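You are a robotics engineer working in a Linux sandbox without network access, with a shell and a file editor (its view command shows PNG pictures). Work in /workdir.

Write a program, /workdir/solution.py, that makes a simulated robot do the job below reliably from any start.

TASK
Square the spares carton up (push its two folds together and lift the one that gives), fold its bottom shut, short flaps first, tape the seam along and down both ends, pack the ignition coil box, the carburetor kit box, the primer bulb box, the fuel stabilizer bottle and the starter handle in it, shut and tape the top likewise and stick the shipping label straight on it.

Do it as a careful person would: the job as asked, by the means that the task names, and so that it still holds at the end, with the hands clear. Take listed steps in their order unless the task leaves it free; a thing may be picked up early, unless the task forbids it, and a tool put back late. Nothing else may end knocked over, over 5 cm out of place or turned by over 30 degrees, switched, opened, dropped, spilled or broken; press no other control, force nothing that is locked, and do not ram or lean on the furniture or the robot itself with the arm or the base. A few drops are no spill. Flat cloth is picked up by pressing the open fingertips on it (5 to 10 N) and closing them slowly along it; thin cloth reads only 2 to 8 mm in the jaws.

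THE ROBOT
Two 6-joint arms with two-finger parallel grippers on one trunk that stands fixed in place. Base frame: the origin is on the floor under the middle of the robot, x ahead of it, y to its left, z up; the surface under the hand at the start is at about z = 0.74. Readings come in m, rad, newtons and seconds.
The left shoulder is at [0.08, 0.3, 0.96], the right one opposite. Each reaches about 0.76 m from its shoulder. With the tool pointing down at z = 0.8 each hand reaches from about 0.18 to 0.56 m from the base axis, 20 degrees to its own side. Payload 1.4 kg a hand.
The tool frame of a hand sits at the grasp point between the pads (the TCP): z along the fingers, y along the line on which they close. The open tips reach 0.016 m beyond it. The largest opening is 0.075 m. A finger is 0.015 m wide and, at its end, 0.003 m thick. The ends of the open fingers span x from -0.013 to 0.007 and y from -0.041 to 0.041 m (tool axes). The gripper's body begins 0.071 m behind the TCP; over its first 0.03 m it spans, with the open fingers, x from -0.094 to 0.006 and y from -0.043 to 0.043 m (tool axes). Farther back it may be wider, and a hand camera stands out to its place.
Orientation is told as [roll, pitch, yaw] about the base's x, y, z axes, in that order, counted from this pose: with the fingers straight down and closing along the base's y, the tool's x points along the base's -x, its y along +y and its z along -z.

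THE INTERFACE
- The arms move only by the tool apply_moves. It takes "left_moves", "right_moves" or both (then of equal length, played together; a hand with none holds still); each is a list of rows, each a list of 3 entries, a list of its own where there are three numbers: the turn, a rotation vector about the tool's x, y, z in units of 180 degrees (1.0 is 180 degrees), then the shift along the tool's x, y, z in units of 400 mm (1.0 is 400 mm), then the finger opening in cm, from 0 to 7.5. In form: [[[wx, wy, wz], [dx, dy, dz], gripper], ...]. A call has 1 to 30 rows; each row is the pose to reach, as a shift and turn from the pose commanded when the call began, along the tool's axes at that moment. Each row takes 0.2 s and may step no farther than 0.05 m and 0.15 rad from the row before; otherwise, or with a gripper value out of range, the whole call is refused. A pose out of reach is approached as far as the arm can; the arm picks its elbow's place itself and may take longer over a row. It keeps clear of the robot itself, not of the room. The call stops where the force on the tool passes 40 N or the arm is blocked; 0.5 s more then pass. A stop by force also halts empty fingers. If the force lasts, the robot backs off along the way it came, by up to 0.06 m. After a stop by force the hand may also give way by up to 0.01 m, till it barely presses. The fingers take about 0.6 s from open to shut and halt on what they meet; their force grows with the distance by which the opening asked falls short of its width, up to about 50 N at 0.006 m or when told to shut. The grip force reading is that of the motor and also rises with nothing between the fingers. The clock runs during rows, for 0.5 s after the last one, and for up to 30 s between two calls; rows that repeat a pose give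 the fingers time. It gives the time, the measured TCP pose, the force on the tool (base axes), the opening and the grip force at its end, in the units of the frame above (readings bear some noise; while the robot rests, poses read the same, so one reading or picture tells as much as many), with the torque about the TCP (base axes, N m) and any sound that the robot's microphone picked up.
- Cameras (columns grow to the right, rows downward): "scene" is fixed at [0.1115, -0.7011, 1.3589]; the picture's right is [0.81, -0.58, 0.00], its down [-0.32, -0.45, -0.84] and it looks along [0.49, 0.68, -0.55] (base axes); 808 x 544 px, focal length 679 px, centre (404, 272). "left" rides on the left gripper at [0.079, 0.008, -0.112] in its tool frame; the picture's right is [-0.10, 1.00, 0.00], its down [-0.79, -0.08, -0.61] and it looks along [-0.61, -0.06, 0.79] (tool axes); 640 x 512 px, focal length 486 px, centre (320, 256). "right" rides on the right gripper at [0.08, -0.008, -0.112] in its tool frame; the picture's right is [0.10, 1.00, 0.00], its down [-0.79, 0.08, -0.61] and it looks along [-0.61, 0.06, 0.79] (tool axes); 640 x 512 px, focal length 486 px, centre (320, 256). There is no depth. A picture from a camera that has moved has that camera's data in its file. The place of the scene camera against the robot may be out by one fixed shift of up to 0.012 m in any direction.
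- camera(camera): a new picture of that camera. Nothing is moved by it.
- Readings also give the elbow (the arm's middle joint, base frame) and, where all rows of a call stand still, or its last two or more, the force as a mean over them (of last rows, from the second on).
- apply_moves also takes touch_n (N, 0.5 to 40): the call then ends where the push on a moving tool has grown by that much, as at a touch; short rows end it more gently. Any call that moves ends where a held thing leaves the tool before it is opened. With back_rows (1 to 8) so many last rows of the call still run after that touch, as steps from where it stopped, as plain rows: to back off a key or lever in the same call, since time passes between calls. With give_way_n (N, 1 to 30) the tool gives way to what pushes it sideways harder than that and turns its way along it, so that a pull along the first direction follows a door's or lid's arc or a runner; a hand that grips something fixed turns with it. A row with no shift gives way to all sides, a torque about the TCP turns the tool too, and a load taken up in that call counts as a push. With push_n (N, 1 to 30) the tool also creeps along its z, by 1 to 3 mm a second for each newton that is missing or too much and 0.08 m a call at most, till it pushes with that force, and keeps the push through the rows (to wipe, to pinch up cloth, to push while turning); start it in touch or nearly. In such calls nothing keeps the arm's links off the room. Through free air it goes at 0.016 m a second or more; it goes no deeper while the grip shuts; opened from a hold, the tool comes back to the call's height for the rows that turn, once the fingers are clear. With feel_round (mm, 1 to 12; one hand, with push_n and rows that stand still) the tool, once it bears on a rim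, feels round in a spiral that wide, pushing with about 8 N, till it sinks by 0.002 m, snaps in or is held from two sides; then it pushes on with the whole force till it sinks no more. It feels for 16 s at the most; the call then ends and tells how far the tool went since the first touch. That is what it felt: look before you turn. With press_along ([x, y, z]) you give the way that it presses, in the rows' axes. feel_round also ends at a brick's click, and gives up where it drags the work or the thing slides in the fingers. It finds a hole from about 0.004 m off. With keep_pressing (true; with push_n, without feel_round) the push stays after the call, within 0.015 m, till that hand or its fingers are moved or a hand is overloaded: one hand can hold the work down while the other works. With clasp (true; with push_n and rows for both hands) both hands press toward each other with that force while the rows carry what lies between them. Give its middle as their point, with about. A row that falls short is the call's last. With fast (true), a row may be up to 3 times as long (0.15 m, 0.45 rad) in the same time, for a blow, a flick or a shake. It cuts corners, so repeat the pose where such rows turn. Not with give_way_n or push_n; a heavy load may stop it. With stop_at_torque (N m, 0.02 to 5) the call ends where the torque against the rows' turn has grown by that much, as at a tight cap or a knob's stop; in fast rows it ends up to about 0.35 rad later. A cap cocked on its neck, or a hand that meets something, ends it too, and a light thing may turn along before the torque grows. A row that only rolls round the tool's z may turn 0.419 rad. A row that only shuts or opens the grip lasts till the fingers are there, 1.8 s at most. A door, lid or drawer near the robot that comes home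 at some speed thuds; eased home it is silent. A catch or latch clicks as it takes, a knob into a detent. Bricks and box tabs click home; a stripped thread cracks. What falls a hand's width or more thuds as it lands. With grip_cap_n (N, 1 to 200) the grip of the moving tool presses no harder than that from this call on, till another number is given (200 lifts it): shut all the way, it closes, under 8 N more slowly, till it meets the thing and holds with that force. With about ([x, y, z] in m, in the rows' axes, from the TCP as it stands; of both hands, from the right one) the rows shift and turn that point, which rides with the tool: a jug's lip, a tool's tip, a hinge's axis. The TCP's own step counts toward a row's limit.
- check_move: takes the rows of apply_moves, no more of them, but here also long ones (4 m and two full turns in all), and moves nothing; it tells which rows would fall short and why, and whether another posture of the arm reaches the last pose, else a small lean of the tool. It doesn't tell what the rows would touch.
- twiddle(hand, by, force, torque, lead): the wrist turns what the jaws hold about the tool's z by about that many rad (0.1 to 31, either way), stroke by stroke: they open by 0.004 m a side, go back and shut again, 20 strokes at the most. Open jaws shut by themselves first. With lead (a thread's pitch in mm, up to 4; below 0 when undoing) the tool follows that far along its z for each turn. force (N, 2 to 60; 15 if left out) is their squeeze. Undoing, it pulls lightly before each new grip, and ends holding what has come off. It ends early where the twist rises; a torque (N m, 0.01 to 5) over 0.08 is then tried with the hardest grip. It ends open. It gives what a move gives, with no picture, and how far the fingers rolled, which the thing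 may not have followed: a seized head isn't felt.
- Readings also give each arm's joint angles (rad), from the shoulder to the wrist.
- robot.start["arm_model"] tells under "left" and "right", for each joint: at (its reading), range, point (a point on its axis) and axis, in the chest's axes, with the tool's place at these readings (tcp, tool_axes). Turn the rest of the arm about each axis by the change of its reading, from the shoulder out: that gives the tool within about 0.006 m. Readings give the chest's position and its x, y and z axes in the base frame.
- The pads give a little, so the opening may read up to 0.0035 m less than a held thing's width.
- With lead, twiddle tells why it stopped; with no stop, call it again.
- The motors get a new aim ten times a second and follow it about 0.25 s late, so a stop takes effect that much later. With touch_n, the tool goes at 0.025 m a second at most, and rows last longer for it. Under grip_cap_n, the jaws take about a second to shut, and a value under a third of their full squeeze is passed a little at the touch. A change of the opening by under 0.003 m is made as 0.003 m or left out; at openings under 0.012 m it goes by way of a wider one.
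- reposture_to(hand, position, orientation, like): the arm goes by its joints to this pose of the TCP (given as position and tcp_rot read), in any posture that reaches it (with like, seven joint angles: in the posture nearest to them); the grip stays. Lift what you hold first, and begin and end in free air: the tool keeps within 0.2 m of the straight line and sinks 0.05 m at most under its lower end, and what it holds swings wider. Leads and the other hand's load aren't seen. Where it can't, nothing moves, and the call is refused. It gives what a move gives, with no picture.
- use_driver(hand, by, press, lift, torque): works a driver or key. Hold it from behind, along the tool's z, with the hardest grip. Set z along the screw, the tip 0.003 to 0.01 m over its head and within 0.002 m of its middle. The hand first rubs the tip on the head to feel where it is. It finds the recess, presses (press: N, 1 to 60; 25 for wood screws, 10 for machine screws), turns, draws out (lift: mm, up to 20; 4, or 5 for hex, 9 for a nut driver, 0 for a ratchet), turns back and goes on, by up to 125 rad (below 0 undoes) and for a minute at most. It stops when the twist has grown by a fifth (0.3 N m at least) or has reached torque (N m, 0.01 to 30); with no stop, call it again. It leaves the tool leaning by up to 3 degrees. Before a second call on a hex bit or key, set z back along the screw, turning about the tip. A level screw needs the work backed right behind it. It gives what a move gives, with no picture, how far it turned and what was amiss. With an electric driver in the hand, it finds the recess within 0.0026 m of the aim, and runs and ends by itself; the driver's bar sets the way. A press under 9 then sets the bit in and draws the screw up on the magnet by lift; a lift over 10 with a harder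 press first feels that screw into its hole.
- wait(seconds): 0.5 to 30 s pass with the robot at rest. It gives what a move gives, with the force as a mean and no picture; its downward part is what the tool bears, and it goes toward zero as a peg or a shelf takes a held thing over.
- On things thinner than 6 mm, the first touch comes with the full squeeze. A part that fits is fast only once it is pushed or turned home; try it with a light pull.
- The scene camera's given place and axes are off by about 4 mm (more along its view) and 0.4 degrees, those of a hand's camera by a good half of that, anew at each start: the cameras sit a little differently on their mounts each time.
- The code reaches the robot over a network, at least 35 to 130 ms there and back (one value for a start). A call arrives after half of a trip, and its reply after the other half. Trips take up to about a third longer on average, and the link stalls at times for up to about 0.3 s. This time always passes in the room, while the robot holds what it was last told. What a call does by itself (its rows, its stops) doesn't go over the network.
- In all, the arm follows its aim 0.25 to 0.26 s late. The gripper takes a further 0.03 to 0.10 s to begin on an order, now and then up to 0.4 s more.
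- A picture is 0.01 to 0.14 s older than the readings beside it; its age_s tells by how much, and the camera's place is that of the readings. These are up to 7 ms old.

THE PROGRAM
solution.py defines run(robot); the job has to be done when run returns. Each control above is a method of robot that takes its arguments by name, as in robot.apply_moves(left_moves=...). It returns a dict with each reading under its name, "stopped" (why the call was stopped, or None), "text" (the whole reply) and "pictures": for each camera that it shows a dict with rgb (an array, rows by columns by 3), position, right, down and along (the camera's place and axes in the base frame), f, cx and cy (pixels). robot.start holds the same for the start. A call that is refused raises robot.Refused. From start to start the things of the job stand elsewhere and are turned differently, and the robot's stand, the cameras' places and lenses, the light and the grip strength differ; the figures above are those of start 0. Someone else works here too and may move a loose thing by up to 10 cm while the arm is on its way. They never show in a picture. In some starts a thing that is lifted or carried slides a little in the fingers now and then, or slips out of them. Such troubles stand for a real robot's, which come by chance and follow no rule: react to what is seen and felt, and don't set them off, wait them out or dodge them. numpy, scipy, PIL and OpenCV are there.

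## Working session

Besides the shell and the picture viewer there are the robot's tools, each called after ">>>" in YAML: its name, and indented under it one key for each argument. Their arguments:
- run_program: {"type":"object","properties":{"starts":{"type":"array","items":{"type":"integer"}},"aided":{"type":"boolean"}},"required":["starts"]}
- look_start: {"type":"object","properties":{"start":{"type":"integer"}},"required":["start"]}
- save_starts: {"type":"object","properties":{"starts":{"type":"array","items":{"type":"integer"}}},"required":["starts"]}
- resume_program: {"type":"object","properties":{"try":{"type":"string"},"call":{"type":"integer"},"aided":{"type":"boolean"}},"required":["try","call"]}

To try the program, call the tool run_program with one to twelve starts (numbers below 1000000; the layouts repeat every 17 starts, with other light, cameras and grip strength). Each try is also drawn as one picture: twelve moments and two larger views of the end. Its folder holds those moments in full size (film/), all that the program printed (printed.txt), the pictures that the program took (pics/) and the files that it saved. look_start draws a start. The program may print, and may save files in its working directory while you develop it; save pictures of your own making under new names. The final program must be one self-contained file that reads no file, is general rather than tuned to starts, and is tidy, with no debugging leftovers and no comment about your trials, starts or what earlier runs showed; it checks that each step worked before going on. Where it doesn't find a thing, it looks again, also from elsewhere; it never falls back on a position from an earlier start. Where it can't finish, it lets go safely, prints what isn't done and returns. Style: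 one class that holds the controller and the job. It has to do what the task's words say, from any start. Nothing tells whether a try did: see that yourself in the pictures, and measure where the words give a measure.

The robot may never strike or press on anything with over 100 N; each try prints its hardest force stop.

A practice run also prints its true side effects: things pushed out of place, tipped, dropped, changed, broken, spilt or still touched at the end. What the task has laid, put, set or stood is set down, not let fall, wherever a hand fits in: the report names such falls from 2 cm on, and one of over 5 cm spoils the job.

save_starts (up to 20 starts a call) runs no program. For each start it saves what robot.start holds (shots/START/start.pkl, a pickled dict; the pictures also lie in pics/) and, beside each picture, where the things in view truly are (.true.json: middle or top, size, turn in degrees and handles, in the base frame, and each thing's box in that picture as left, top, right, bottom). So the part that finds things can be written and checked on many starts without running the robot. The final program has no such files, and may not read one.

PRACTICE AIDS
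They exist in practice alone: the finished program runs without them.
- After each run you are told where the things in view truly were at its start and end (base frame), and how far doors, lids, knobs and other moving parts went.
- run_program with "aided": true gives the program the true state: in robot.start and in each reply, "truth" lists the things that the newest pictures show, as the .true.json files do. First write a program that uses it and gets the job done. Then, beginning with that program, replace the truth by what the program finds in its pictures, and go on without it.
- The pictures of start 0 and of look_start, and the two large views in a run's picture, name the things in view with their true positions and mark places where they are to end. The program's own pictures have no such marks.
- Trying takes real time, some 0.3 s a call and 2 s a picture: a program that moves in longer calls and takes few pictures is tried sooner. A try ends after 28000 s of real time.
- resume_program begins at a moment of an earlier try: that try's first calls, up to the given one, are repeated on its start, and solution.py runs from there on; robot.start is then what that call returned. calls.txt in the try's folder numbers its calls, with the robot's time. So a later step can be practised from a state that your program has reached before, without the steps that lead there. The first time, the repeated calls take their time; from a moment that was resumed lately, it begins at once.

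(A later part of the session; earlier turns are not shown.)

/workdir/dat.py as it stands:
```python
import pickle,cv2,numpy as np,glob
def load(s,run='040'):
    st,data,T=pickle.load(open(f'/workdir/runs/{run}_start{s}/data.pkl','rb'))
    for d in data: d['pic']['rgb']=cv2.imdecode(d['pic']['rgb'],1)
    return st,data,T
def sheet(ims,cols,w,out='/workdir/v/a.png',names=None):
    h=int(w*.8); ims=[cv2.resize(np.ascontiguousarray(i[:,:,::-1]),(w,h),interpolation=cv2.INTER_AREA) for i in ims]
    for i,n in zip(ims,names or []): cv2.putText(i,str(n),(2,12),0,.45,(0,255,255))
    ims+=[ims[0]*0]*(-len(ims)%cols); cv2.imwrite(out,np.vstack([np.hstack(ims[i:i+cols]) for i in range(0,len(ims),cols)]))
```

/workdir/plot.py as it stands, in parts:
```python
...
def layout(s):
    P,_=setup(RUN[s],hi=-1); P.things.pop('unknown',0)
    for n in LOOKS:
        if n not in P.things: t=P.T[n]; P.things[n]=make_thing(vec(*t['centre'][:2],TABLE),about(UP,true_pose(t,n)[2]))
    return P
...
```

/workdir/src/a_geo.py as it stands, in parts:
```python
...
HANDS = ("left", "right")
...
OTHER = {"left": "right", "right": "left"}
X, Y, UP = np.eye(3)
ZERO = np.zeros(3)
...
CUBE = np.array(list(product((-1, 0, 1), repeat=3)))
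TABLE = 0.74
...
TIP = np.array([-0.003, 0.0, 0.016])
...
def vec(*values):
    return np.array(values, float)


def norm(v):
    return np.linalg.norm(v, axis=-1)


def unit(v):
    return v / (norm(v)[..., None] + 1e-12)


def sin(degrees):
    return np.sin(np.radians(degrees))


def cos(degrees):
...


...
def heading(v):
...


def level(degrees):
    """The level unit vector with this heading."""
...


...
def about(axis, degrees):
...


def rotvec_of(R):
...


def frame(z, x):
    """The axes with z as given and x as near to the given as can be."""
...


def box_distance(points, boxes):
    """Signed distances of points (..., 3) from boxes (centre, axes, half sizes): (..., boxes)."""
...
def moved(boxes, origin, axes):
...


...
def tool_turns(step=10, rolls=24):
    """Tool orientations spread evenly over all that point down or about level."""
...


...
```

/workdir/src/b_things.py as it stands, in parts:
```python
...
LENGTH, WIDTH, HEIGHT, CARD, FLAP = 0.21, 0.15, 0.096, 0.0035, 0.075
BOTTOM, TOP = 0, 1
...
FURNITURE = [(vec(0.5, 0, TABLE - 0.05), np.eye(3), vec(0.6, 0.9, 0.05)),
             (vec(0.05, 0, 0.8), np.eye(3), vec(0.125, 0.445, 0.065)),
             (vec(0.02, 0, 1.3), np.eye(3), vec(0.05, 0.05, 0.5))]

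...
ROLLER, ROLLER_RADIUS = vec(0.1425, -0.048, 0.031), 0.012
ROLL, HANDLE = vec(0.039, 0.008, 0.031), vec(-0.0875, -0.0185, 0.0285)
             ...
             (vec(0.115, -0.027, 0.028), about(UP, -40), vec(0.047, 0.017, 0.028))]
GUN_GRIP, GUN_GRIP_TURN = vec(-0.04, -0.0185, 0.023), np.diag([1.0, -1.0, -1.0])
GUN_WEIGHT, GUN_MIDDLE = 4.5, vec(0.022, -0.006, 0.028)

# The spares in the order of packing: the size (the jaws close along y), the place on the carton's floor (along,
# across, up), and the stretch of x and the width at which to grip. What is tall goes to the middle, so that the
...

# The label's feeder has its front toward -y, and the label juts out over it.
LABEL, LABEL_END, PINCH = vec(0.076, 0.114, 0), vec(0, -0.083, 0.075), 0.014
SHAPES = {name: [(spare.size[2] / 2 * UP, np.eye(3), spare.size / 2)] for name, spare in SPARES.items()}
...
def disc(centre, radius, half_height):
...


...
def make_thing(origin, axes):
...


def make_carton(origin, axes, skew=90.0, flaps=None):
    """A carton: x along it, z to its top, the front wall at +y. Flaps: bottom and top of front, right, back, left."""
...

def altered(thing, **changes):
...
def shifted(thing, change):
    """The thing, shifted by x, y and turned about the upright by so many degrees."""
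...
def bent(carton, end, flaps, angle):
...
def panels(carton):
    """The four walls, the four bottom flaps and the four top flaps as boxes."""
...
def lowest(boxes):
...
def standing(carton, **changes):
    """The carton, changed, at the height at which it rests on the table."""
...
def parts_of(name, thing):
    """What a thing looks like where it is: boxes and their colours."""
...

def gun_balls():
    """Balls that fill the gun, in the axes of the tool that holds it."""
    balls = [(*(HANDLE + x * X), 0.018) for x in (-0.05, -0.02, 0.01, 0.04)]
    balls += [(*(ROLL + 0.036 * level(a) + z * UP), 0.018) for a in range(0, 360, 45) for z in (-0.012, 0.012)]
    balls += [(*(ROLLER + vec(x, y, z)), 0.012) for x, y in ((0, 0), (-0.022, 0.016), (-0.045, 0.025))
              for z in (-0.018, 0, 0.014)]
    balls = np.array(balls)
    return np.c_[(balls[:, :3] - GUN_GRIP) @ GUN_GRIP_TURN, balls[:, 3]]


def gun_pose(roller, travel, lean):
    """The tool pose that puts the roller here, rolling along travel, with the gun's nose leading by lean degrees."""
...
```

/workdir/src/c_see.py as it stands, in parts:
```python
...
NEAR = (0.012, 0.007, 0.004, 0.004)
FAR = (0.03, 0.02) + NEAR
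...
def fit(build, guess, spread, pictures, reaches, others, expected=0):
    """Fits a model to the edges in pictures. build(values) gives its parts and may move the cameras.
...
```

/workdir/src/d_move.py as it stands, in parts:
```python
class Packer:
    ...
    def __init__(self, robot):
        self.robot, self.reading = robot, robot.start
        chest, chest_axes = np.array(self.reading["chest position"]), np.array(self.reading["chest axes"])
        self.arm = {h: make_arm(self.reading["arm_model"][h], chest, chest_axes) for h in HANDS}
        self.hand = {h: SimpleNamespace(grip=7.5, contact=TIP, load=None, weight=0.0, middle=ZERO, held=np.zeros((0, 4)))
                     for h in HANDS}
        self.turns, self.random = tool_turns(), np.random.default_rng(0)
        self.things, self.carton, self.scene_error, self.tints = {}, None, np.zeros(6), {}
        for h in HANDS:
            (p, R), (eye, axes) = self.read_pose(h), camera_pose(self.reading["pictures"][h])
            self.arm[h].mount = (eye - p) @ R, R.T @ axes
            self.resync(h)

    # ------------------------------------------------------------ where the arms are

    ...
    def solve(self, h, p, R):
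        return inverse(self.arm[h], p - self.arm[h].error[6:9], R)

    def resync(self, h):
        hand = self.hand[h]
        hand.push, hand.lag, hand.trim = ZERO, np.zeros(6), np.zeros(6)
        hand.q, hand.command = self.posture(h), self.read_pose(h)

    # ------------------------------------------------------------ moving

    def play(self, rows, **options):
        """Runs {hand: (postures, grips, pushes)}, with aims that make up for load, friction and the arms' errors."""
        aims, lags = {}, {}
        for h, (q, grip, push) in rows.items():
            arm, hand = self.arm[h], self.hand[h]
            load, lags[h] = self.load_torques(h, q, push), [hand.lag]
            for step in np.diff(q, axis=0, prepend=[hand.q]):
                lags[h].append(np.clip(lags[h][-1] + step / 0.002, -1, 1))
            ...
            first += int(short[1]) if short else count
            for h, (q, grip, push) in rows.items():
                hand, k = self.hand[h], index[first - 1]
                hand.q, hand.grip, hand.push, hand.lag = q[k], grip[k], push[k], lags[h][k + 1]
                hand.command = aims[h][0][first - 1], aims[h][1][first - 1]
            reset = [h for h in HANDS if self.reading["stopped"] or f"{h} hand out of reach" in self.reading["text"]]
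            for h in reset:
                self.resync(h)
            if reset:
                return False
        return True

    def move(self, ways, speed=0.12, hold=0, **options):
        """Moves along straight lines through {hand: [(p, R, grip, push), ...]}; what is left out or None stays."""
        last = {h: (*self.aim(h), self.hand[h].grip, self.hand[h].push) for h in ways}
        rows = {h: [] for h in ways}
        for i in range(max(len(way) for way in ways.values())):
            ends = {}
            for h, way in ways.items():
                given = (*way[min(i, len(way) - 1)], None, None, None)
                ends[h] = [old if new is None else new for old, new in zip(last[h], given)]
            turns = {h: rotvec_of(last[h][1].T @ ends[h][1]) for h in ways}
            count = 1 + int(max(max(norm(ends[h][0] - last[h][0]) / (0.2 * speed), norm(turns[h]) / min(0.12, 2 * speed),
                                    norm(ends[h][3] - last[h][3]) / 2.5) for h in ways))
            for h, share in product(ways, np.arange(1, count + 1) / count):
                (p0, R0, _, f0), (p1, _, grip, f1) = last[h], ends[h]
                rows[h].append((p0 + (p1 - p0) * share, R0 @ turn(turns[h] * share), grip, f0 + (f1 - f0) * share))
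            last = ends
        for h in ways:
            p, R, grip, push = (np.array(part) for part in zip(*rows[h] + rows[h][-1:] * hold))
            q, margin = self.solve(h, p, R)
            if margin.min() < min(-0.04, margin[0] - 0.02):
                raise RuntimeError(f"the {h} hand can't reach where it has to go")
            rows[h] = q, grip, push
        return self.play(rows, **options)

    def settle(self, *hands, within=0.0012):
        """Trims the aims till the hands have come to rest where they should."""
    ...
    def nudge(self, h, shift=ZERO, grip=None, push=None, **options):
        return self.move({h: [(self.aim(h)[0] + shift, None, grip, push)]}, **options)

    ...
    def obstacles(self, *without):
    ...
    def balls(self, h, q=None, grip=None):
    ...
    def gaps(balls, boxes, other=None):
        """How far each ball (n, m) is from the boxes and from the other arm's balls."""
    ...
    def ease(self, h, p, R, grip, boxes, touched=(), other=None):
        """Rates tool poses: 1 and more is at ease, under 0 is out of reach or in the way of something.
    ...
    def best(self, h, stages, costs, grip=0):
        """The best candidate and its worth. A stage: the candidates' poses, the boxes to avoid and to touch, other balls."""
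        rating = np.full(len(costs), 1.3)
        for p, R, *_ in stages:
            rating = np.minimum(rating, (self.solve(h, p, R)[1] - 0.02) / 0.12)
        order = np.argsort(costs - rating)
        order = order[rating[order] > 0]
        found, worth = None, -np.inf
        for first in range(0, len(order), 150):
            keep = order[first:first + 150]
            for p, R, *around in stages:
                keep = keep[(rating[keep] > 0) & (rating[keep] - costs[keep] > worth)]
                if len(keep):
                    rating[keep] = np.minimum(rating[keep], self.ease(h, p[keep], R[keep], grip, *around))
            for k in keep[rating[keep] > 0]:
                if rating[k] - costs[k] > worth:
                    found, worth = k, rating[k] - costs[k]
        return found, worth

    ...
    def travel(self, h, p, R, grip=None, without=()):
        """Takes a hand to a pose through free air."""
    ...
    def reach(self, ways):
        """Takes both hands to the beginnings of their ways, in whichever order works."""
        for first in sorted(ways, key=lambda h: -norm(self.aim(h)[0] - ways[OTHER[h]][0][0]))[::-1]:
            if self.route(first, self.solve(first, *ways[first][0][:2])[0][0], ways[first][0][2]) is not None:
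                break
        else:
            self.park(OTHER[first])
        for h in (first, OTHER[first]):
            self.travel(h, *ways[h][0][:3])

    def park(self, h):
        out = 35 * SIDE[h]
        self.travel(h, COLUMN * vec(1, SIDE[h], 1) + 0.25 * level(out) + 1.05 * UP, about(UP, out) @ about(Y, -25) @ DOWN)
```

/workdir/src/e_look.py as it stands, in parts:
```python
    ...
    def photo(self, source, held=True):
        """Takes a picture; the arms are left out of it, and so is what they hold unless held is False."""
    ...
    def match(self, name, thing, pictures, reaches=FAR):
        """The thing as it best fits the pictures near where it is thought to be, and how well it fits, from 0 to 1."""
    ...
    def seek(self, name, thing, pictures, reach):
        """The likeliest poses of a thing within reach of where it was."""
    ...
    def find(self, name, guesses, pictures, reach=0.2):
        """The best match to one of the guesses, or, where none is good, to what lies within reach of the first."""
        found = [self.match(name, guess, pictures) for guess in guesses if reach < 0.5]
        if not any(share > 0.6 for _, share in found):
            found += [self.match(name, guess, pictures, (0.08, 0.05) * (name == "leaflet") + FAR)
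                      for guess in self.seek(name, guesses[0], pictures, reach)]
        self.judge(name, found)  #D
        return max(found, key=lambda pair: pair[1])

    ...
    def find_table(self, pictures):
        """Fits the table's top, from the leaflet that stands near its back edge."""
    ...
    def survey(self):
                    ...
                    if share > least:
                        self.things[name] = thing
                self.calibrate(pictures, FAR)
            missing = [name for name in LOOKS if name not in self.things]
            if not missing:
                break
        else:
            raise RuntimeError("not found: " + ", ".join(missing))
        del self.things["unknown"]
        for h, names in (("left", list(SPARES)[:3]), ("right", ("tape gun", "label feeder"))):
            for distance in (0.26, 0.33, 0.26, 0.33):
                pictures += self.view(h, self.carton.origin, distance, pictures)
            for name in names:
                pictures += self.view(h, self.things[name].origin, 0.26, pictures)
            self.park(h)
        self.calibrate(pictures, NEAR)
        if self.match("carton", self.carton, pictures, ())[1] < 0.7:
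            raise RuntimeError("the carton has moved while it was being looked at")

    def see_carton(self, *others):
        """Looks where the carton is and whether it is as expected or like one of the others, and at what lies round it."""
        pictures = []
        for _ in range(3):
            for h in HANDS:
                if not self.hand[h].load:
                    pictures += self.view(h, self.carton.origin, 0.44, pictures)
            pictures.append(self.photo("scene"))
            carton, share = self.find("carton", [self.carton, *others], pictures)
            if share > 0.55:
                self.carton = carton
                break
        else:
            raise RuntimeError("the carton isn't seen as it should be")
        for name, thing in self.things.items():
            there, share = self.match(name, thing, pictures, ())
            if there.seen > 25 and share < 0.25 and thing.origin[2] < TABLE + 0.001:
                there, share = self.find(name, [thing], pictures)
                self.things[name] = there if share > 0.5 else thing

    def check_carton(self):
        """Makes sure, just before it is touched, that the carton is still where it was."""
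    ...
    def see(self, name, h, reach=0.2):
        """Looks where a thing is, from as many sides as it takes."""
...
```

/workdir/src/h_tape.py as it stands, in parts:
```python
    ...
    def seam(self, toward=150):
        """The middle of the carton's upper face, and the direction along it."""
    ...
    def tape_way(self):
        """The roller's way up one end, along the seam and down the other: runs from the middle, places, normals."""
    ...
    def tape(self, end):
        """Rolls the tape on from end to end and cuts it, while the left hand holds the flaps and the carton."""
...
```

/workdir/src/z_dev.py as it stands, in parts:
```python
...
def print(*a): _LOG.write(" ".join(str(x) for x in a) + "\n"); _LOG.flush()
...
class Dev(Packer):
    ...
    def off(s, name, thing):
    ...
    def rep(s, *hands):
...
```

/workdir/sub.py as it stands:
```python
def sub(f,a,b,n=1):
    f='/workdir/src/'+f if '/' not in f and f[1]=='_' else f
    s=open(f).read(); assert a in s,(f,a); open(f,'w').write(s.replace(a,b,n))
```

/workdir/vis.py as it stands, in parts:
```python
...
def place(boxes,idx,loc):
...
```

```bash
cd /workdir; cat > p14.py <<'E'
from plot import *
import p5; pr=print; p5.print=lambda *a:0
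P=layout(3); P.things={}; P.legs=.041
def gun(b):
    (top,along),(runs,places,normals)=P.seam(b),P.tape_way(); k=np.r_[0,np.arange(0,len(runs),25),-1]
    pl=places[k]; pl[0]+=.025*normals[0]
    G=[gun_pose(p,along,np.interp(r,[-0.14,-0.1,-0.02,0.1,0.135],[5,0,-5,-45,-52])) for p,r in zip(pl,runs[k])]+[gun_pose(places[-1]+.03*normals[-1],along,-30)]
    P.hand['right'].held=gun_balls(); p,R=np.array([g[0] for g in G]),np.array([g[1] for g in G]); e=P.ease('right',p,R,2.2,P.obstacles('carton'))
    q,m=P.solve('right',p,R); B=P.balls('right',q,2.2); g=P.gaps(B,P.obstacles('carton')); i=e.argmin(); j=g[i].argmin()
    pr(P.carton.origin[:2],b,e.round(1),'margin',m.min().round(2),'ball',j,g.shape[1],B[0][i,j].round(3),g[i,j].round(3), 'xmax',B[0][:,:-11,0].max().round(3))
    P.hand['right'].held=np.zeros((0,4))
for x,y,b in product((.38,.41,.44),(-.02,.03),(135,150,165)):
    P.carton=standing(bent(bent(make_carton(vec(x,y,0),about(UP,b)),BOTTOM,range(4),90),TOP,range(4),90)); gun(b)
E
python3 p14.py
```

```text
[ 0.38 -0.02] 135 [ 3.1  3.1  3.5  3.5  3.5  3.5  3.5  3.5  3.5  3.5  3.1  0.5 -1.4 -2.5 -2.6 -2.6 -1. ] margin 0.26 ball 95 97 [0.069 0.029 0.974] -0.039 xmax 0.563
[ 0.38 -0.02] 150 [ 3.1  3.1  3.5  3.5  3.5  3.5  3.5  3.5  3.5  3.3  3.   1.4 -1.5 -3.2 -3.3 -3.3 -0.9] margin 0.06 ball 96 97 [ 0.058 -0.016  1.029] -0.05 xmax 0.599
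[ 0.38 -0.02] 165 [ 3.1  3.1  3.3  3.5  3.5  3.5  3.5  3.5  3.5  3.2  2.2  1.5 -0.7 -2.6 -0.5 -1.4  0.1] margin -0.15 ball 44 97 [ 0.047 -0.012  1.   ] -0.04 xmax 0.621
[0.38 0.03] 135 [ 3.1  3.1  3.5  3.5  3.5  3.5  3.5  3.5  3.5  3.5  2.3  0.2 -1.6 -2.5 -3.2 -3.3 -1.2] margin 0.38 ball 90 97 [ 0.069 -0.043  1.151] -0.049 xmax 0.563
[0.38 0.03] 150 [ 3.1  3.1  3.5  3.5  3.5  3.5  3.5  3.5  3.5  3.5  3.5  0.8 -1.6 -3.2 -3.3 -3.3 -1.1] margin 0.18 ball 96 97 [0.058 0.034 1.029] -0.05 xmax 0.599
[0.38 0.03] 165 [ 3.1  3.1  3.5  3.5  3.5  3.5  3.5  3.5  3.5  3.5  3.3  2.5 -0.7 -2.5 -2.5 -0.3  0.1] margin -0.02 ball 96 97 [ 0.068 -0.05   1.029] -0.038 xmax 0.621
[ 0.41 -0.02] 135 [ 3.1  3.1  3.5  3.5  3.5  3.5  3.5  3.5  3.5  3.5  3.5  2.  -0.1 -1.1 -1.2 -1.5  0.4] margin 0.26 ball 90 97 [ 0.088 -0.069  1.16 ] -0.022 xmax 0.593
[ 0.41 -0.02] 150 [ 3.1  3.1  3.5  3.5  3.5  3.5  3.5  3.5  3.5  3.5  3.4  3.2  0.4 -1.3 -1.5 -1.5  1. ] margin 0.06 ball 95 97 [ 0.085 -0.054  0.974] -0.022 xmax 0.629
[ 0.41 -0.02] 165 [ 3.1  3.1  3.2  3.4  3.5  3.5  3.5  3.5  3.5  3.5  2.7  1.8  1.3 -0.6 -0.4 -1.4  1. ] margin -0.14 ball 44 97 [ 0.075 -0.011  0.961] -0.012 xmax 0.651
[0.41 0.03] 135 [ 3.1  3.1  3.5  3.5  3.5  3.5  3.5  3.5  3.5  3.5  3.5  1.4 -0.2 -1.6 -2.1 -2.   0. ] margin 0.39 ball 90 97 [ 0.087 -0.05   1.159] -0.031 xmax 0.593
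[0.41 0.03] 150 [ 3.1  3.1  3.5  3.5  3.5  3.5  3.5  3.5  3.5  3.5  3.5  2.3 -0.2 -1.5 -1.6 -1.7  0.3] margin 0.18 ball 93 97 [ 0.083 -0.052  1.013] -0.025 xmax 0.629
[0.41 0.03] 165 [ 3.1  3.1  3.5  3.5  3.5  3.5  3.5  3.5  3.5  3.5  3.5  3.1  1.3 -0.6 -0.8 -0.3  2.1] margin -0.02 ball 44 97 [0.075 0.039 0.973] -0.012 xmax 0.651
[ 0.44 -0.02] 135 [ 3.1  3.1  3.5  3.5  3.5  3.5  3.5  3.5  3.5  3.5  3.5  3.4  1.4  0.2 -0.2 -0.4  1.8] margin 0.27 ball 90 97 [ 0.107 -0.069  1.159] -0.006 xmax 0.623
[ 0.44 -0.02] 150 [3.1 3.1 3.5 3.5 3.5 3.5 3.5 3.5 3.5 3.5 3.5 3.5 2.  0.4 0.2 0.2 2.5] margin 0.07 ball 95 97 [ 0.111 -0.053  0.962] 0.003 xmax 0.659
[ 0.44 -0.02] 165 [ 3.   3.1  3.1  3.3  3.5  3.5  3.5  3.5  3.5  3.5  3.3  2.3  1.6  1.1 -0.3 -1.2  1.4] margin -0.13 ball 44 97 [ 0.105 -0.011  0.961] 0.018 xmax 0.681
[0.44 0.03] 135 [ 3.1  3.1  3.5  3.5  3.5  3.5  3.5  3.5  3.5  3.5  3.5  2.6  0.9 -0.7 -0.9 -0.8  1. ] margin 0.4 ball 90 97 [ 0.105 -0.05   1.159] -0.013 xmax 0.623
[0.44 0.03] 150 [ 3.1  3.1  3.5  3.5  3.5  3.5  3.5  3.5  3.5  3.5  3.5  3.5  1.4 -0.  -0.2 -0.2  1.8] margin 0.19 ball 93 97 [ 0.105 -0.054  1.024] -0.003 xmax 0.659
[0.44 0.03] 165 [ 3.1  3.1  3.5  3.5  3.5  3.5  3.5  3.5  3.5  3.5  3.5  3.5  3.   1.4  0.4 -0.2  2.3] margin -0.0 ball 44 97 [0.105 0.039 0.961] 0.018 xmax 0.681
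```

```bash
cd /workdir; cp -r src tmp/src_0729; python3 - <<'E'
from sub import sub
import re
# ---------------- things
sub('b_things.py','(vec(0.02, 0, 1.3), np.eye(3), vec(0.05, 0.05, 0.5))','(vec(0, 0, 1.3), np.eye(3), vec(0.05, 0.05, 0.5))')
sub('b_things.py','''GUN_GRIP, GUN_GRIP_TURN = vec(-0.04, -0.0185, 0.023), np.diag([1.0, -1.0, -1.0])
GUN_WEIGHT, GUN_MIDDLE = 4.5, vec(0.022, -0.006, 0.028)
''','''GUN_BALLS = np.array([(*(HANDLE + x * X), 0.018) for x in (-0.05, -0.02, 0.01, 0.04)]
                     + [(*(ROLL + 0.036 * level(a) + z * UP), 0.018) for a in range(0, 360, 45) for z in (-0.012, 0.012)]
                     + [(*(ROLLER + vec(x, y, z)), 0.012) for x, y in ((0, 0), (-0.022, 0.016), (-0.045, 0.025))
                        for z in (-0.018, 0, 0.014)])
GUN_GRASP = vec(-0.04, -0.0185, 0.023), np.diag([1.0, -1.0, -1.0])

# How far the tape goes down the ends, and how the gun's nose leads (degrees) along the run from the seam's middle.
LEGS, LEANS = 0.041, ([-0.14, -0.1, -0.02, 0.1, 0.135], [5, 0, -5, -45, -52])
''')
s=open('src/b_things.py').read()
a=s.index('# The spares in the order'); b=s.index("# The label's feeder")
s=s[:a]+'''
def make_spare(size, slot, stretch, width):
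    size = vec(*size)
    balls = np.c_[CUBE[1::3] * (size - size[2]) / 2 + size[2] / 2 * UP, np.full(9, size[2] / 2 + 0.002)]
    return SimpleNamespace(size=size, slot=vec(*slot), stretch=stretch, width=width, squeeze=15, weight=0.7,
                           middle=size[2] / 2 * UP, balls=balls)


# The spares in the order of packing: the size (the jaws close along y), the place on the carton's floor (along,
# across, up), and the stretch of x and the width at which to grip. What is tall goes to the middle, so that the
# short flaps can be creased down into the carton.
SPARES = {"carburetor kit box": make_spare((0.075, 0.048, 0.024), (-0.045, -0.032, 0), (-0.024, 0.024), 0.048),
          "fuel stabilizer bottle": make_spare((0.088, 0.044, 0.026), (0.046, -0.032, 0), (-0.026, 0.006), 0.044),
          "ignition coil box": make_spare((0.085, 0.052, 0.036), (0, 0.031, 0), (-0.02, 0.02), 0.052),
          "primer bulb box": make_spare((0.05, 0.04, 0.032), (0, -0.037, 0.026), (-0.008, 0.008), 0.04),
          "starter handle": make_spare((0.044, 0.078, 0.02), (0, 0.027, 0.036), (-0.01, -0.01), 0.026)}
WARES = SPARES | {"tape gun": SimpleNamespace(width=0.023, squeeze=200, weight=4.5, middle=vec(0.022, -0.006, 0.028), balls=GUN_BALLS)}

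'''+s[b:]
a=s.index('def gun_balls')
s=s[:a]+'''def apart(a, b):
    """How far two poses of a small thing differ."""
    return norm(a.origin - b.origin) + 0.04 * norm(rotvec_of(a.axes.T @ b.axes))


def gripping(thing, grasp):
    """The tool's pose for a grasp, which is its place and axes in the thing's own."""
    return thing.origin + thing.axes @ grasp[0], thing.axes @ grasp[1]


def gun_pose(grasp, roller, travel, lean):
    """The tool pose that puts the roller here, rolling along travel, with the gun's nose leading by lean degrees."""
    axes = frame(np.cross(UP, travel), travel * sin(lean) - UP * cos(lean))
    return gripping(make_thing(roller - axes @ ROLLER, axes), grasp)


def seam(carton, toward=150):
    """The middle of the carton's upper face, and the direction along it."""
    along = level(heading(carton.axes[:, 0]))
    return carton.origin + (HEIGHT + CARD) / 2 * UP, along * np.sign(along @ level(toward))


def tape_way(carton):
    """The roller's way up one end, along the seam and down the other: runs from the middle, places, normals."""
    top, along = seam(carton)
    half, chamfer, way = LENGTH / 2 + CARD, 0.006, []
    for s in (-1, 1):
        corner, part = top + s * (half - chamfer) * along - chamfer * UP, []
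        for a in (0, 30, 60, 90):
            normal = UP * cos(a) + s * along * sin(a)
            part.append((s * (half - chamfer + 0.02 * np.radians(a)), corner + (chamfer + ROLLER_RADIUS) * normal, normal))
        part.append((part[-1][0] + s * (LEGS - chamfer), part[-1][1] - (LEGS - chamfer) * UP, normal))
        way += part[::s]
    runs, places, normals = (np.array(part) for part in zip(*way))
    fine = np.arange(runs[0], runs[-1], 0.001)
    places, normals = (np.stack([np.interp(fine, runs, part) for part in v.T], 1) for v in (places, normals))
    return fine, places, unit(normals)
'''
open('src/b_things.py','w').write(s)
# ---------------- move
sub('d_move.py','''        self.hand = {h: SimpleNamespace(grip=7.5, contact=TIP, load=None, weight=0.0, middle=ZERO, held=np.zeros((0, 4)))
                     for h in HANDS}
        self.turns, self.random = tool_turns(), np.random.default_rng(0)
        self.things, self.carton, self.scene_error, self.tints = {}, None, np.zeros(6), {}
''','''        self.hand = {h: SimpleNamespace(grip=7.5, home=None) for h in HANDS}
        self.turns, self.random, self.failures = tool_turns(), np.random.default_rng(0), 0
        self.things, self.carton, self.maybe, self.scene_error, self.tints = {}, None, [], np.zeros(6), {}
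        self.table = self.across = self.slanted = None
''')
sub('d_move.py','''R.T @ axes
            self.resync(h)
''','''R.T @ axes
            self.hold(h)
            self.resync(h)
''')
sub('d_move.py','''    # ------------------------------------------------------------ moving
''','''    def hold(self, h, name=None, grasp=None):
        """Notes what a hand holds, and how."""
        hand = self.hand[h]
        hand.load, hand.grasp, hand.weight, hand.middle, hand.contact, hand.held = name, grasp, 0.0, ZERO, TIP, np.zeros((0, 4))
        if name in WARES:
            ware, (place, axes) = WARES[name], grasp
            hand.weight, hand.middle = ware.weight, (ware.middle - place) @ axes
            hand.contact = (ROLLER - place) @ axes if name == "tape gun" else TIP
            hand.held = np.c_[(ware.balls[:, :3] - place) @ axes, ware.balls[:, 3]]

    def held_thing(self, h, grasp=None):
        (p, R), (place, axes) = self.pose(h), grasp or self.hand[h].grasp
        return make_thing(p - R @ axes.T @ place, R @ axes.T)

    def check_holds(self):
        """Notes what has left a hand as lying on the table below it."""
        for h, hand in self.hand.items():
            if hand.load in WARES and self.reading[h + "_width"] < WARES[hand.load].width - 0.012:
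                name, thing = hand.load, self.held_thing(h)
                self.things[name] = make_thing(vec(*thing.origin[:2], TABLE), about(UP, heading(thing.axes[:, 0])))
                self.hold(h)
                raise RuntimeError(f"the {name} has slipped out of the {h} hand")

    # ------------------------------------------------------------ moving
''')
sub('d_move.py','''            if reset:
                return False
''','''            self.check_holds()
            if reset:
                return False
''')
sub('d_move.py','''    def move(self, ways, speed=0.12, hold=0, **options):
        """Moves along straight lines through {hand: [(p, R, grip, push), ...]}; what is left out or None stays."""
''','''    def move(self, ways, speed=0.12, hold=0, strict=True, **options):
        """Moves along straight lines through {hand: [(p, R, grip, push), ...]}; what is left out or None stays."""
''')
sub('d_move.py','''        return self.play(rows, **options)
''','''        if not self.play(rows, **options) and strict:
            raise RuntimeError(self.reading["stopped"] or "a hand fell short of its way")
''')
sub('d_move.py','        return self.move({h: [(self.aim','        self.move({h: [(self.aim')
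sub('d_move.py','''        rating = np.full(len(costs), 1.3)
''','''        rating, costs = np.full(len(costs), 1.3), costs + 0.15 * min(self.failures, 4) * self.random.random(len(costs))
''')
sub('d_move.py','''            self.travel(h, *ways[h][0][:3])
''','''            self.travel(h, *ways[h][0][:3])
        self.check_carton()
''')
sub('d_move.py','''    def park(self, h):''','''    def back_off(self, h):
        """Takes a hand's push off, and the hand a little way back from what it touches."""
        (p, R), ways = self.pose(h), unit(np.delete(CUBE, 13, 0))
        worth = ways @ unit(UP - R[:, 2] - unit(self.hand[h].push))
        for distance in (0.01, 0.02, 0.04):
            q, margin = self.solve(h, p + distance * ways, np.array([R] * len(ways)))
            gaps = self.gaps(self.balls(h, q), self.obstacles(), self.balls(OTHER[h])).min(1)
            worth = worth + 40 * np.minimum(gaps, 0.015) + 20 * np.minimum(margin, 0)
        self.move({h: [(p, R, None, ZERO), (p + 0.04 * ways[worth.argmax()],)]}, speed=0.05, strict=False)

    def park(self, h):''')
# ---------------- look
sub('e_look.py','''        found = [self.match(name, guess, pictures) for guess in guesses if reach < 0.5]
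        if not any(share > 0.6 for _, share in found):
            found += [self.match(name, guess, pictures, (0.08, 0.05) * (name == "leaflet") + FAR)
                      for guess in self.seek(name, guesses[0], pictures, reach)]
''','''        found = [self.match(name, guess, pictures) for guess in guesses if reach < 0.5]
        for guess in guesses:
            if not any(share > 0.6 for _, share in found):
                found += [self.match(name, pose, pictures, (0.08, 0.05) * (name == "leaflet") + FAR)
                          for pose in self.seek(name, guess, pictures, reach)]
''')
sub('e_look.py','to what lies within reach of the first."""','to what lies within reach of them."""')
sub('e_look.py','''        del self.things["unknown"]
''','''        del self.things["unknown"]
        self.find_table(pictures)
''')
sub('e_look.py','''    def see_carton(self, *others):
        """Looks where the carton is and whether it is as expected or like one of the others, and at what lies round it."""''','''    def see_carton(self):
        """Looks where the carton is and in which of the states that it may be in, and at what lies round it."""''')
sub('e_look.py','[self.carton, *others], pictures)','[self.carton, *self.maybe], pictures)')
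sub('e_look.py','''                self.carton = carton
                break
''','''                self.carton, self.maybe = carton, []
                break
''')
open('src/e_look.py','a').write('''
    def approach(self, h, name, grasp, grip):
        """Takes a hand to a pose that is given in a thing's axes, and makes sure from there where the thing lies."""
        old = self.things[name]
        self.travel(h, *gripping(old, grasp), grip)
        thing, share = self.match(name, old, [self.photo(h)])
        print("   approach", name[:7], self.off(name, old), "->", self.off(name, thing), round(share, 2), thing.seen)  #D
        if share > 0.45 and apart(thing, old) < 0.015:
            self.things[name] = thing
        elif apart(self.see(name, h), old) < 0.015:
            self.travel(h, *gripping(self.things[name], grasp), grip)
        else:
            raise RuntimeError(f"the {name} wasn't where it had been")

    def see_held(self, h):
        """Looks how what a hand holds has slid or turned between the fingers."""
        name, (place, axes) = self.hand[h].load, self.hand[h].grasp

        def grasp(change):
            return place + axes @ vec(change[0], 0, change[1]), axes @ about(Y, change[2])

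        change, share, seen = fit(lambda trial: parts_of(name, self.held_thing(h, grasp(trial))), ZERO, vec(0.008, 0.005, 6),
                                  [self.photo(h, held=False)], NEAR, FURNITURE)
        print("   held", name[:7], f"#{self.n}", change, round(share, 2), seen)  #D
''')
E
cat > src/f_arrange.py <<'E'

    # ------------------------------------------------------------ handling things

    def take(self, h, name, grasp):
        """Grips a thing from above and lifts it."""
        ware = WARES[name]
        self.approach(h, name, (grasp[0] + 0.065 * UP, grasp[1]), min(7.5, 100 * ware.width + 2.5))
        p, R = gripping(self.things[name], grasp)
        self.move({h: [(p + 0.024 * UP, R)]}, speed=0.08)
        self.settle(h, within=0.002)
        self.move({h: [(p,)]}, speed=0.04, hold=1)
        self.settle(h, within=0.002)
        self.nudge(h, grip=0, hold=5, grip_cap_n=ware.squeeze)
        print("   grip", name[:7], self.reading[h + "_width"], self.reading[h + "_grasp_force"])  #D
        if not -0.006 < self.reading[h + "_width"] - ware.width < 0.004:
            self.nudge(h, grip=min(7.5, 100 * self.reading[h + "_width"] + 2.5), hold=3)
            raise RuntimeError(f"the {name} wasn't gripped as it should be")
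        self.hand[h].home = self.things.pop(name)
        self.hold(h, name, grasp)
        self.nudge(h, 0.01 * UP, speed=0.03)
        self.nudge(h, 0.05 * UP, speed=0.08)
        self.see_held(h)  #D

    def put(self, h, goal, rise=0.06):
        """Sets what a hand holds down from above."""
        hand, name = self.hand[h], self.hand[h].load
        self.travel(h, *gripping(altered(goal, origin=goal.origin + rise * UP), hand.grasp))
        self.see_held(h)
        if rise > 0.06:
            self.check_carton()
        p, R = gripping(goal, hand.grasp)
        for height, speed in ((rise, 0.08), (0.02, 0.08)):
            self.move({h: [(p + height * UP, R)]}, speed=speed)
            self.settle(h, within=0.002)
        self.move({h: [(p + 0.004 * UP,)]}, speed=0.04)
        hand.weight = 0.0
        self.move({h: [(p, R, None, -0.5 * UP)]}, speed=0.03, hold=1)
        self.rep(h)  #D
        self.hold(h)
        self.things[name] = make_thing(goal.origin + (lowest(moved(SHAPES[name], ZERO, goal.axes))) * UP,
                                       about(UP, heading(goal.axes[:, 0])))
        self.nudge(h, grip=100 * WARES[name].width + 0.9, push=ZERO, hold=3)
        self.move({h: [(p + 0.03 * UP,)]}, speed=0.05)
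        self.move({h: [(p + rise * UP,)]})

    def plan_move(self, name, goal, rise=0.06, leans=(0,)):
        """Which hand takes a spare to the goal, with which grasp, and how it lands there; None if neither can."""
        spare, thing, plans = SPARES[name], self.things[name], []
        way, end, tilt, ahead, lean, pitch = np.array(list(product(
            (0, 180), (0, 180), (-40, -30, -20, -15, -10, -5, 0, 10, 20, 30, 40), np.unique(np.linspace(*spare.stretch, 5)),
            leans, (0, 7, -7) if len(leans) > 1 else (0,)))).T
        G = about(UP, way) @ about(Y, -tilt) @ about(X, 180)
        g = np.outer(ahead, X) + max(0.005, spare.size[2] - 0.019) * UP - G @ TIP
        A = goal.axes @ about(X, lean) @ about(Y, pitch) @ about(UP, end)
        o = goal.origin + np.outer(np.abs(A[:, 2, :2]) @ spare.size[:2] / 2, UP)
        boxes, table = self.obstacles(name)[1:], FURNITURE[:1]
        take, put = (thing.origin + g @ thing.axes.T, thing.axes @ G), (o + np.einsum("nij,nj->ni", A, g), A @ G)
        stages = [(p + up * UP, R, boxes, table) for (p, R), ups in ((put, (0, rise / 3, rise)), (take, (0, 0.065))) for up in ups]
        costs = 8 * abs(ahead - np.mean(spare.stretch)) + abs(lean) / 100 + abs(tilt) / 300 + abs(pitch) / 50
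        for h in HANDS:
            k, worth = self.best(h, stages, costs, 100 * spare.width + 0.5)
            if k is not None:
                plans.append(SimpleNamespace(hand=h, grasp=(g[k], G[k]), goal=make_thing(o[k], A[k]), rise=rise, worth=worth))
                print("   move plan", name[:7], h, way[k], end[k], tilt[k], ahead[k], lean[k], pitch[k], round(worth, 2))  #D
        return max(plans, key=lambda plan: plan.worth, default=None)

    def transfer(self, name, plan):
        self.park(OTHER[plan.hand])
        self.take(plan.hand, name, plan.grasp)
        self.put(plan.hand, plan.goal, plan.rise)

    # ------------------------------------------------------------ making room

    def on_table(self, points):
        """How far inside the table's edge points lie."""
        centre, axes, half = self.table
        return (half - np.abs((points - centre) @ axes))[..., :2].min(-1)

    def fixtures(self):
        """The things on the table that mustn't be pushed."""
        return self.obstacles("carton", *SPARES)[len(FURNITURE):]

    def choose_places(self):
        """Where the carton is to stand: across the robot for most work, and slanted for the long flaps and the tape."""
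        def worth(place, usual):
            room = min(box_distance(place.origin, self.fixtures()).min() - 0.175, self.on_table(place.origin) - 0.09, 0)
            return 3 * room - norm(place.origin[:2] - usual)

        def taping_worth(place):
            runs, places, normals = (part[np.linspace(0, -1, 12, dtype=int)] for part in tape_way(place))
            runs, places, normals = (part[np.linspace(0, len(part) - 1, 12, dtype=int)] for part in tape_way(place))
            p, R = zip(*[gun_pose(GUN_GRASP, roller, seam(place)[1], lean) for roller, lean in zip(
                places + 0.02 * normals * (runs == runs[0])[:, None], np.interp(runs, *LEANS))])
            ease = self.ease("right", np.array(p), np.array(R), 2.2, self.obstacles("carton", "tape gun", *SPARES)).min()
            return worth(place, (0.42, -0.02)) + 0.04 * min(ease, 0.6) - abs(heading(place.axes[:, 0]) - 150) / 1000

        places = [standing(make_carton(vec(x, y, 0), about(UP, 90)))
                  for x, y in product(np.arange(0.37, 0.46, 0.01), np.arange(-0.06, 0.09, 0.02))]
        self.across = max(places, key=lambda place: worth(place, (0.39, 0)))
        self.hold("right", "tape gun", GUN_GRASP)
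        self.slanted = max((shifted(place, (0, 0, twist)) for place, twist in product(places, (48, 54, 60))), key=taping_worth)
        self.hold("right")
        print("   places", self.across.origin, self.slanted.origin, heading(self.slanted.axes[:, 0]))  #D

    def work_zone(self):
        """Where no spare should lie: round the places of the carton, and behind them."""
        return [(self.across.origin + 0.2 * X, np.eye(3), vec(0.2, 0.15, 1))] + [
            box for place in (self.across, self.slanted) for box in disc(place.origin, 0.19, 1)]

    def plan_drag(self, name, thing, goals, costs):
        """The best way to slide a flat-lying thing by one of the changes (x, y, turn), as its poses along it."""
        count, corners = len(goals), panels(thing) if name == "carton" else moved(SHAPES[name], thing.origin, thing.axes)
        points = np.concatenate([c + (CUBE[1::3] * half) @ R.T for c, R, half in corners]) - thing.origin
        points = np.concatenate([np.linspace(a, b, 6) for a, b in zip(points, points[1:])])
        points = np.unique(np.round(points / 0.012) * vec(0.012, 0.012, 0), axis=0)
        points = points[np.argsort(-norm(points))[:150]]
        return points

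    def drag(self, name, path, force, grip):
        pass
E
```

```text
(no output)
```

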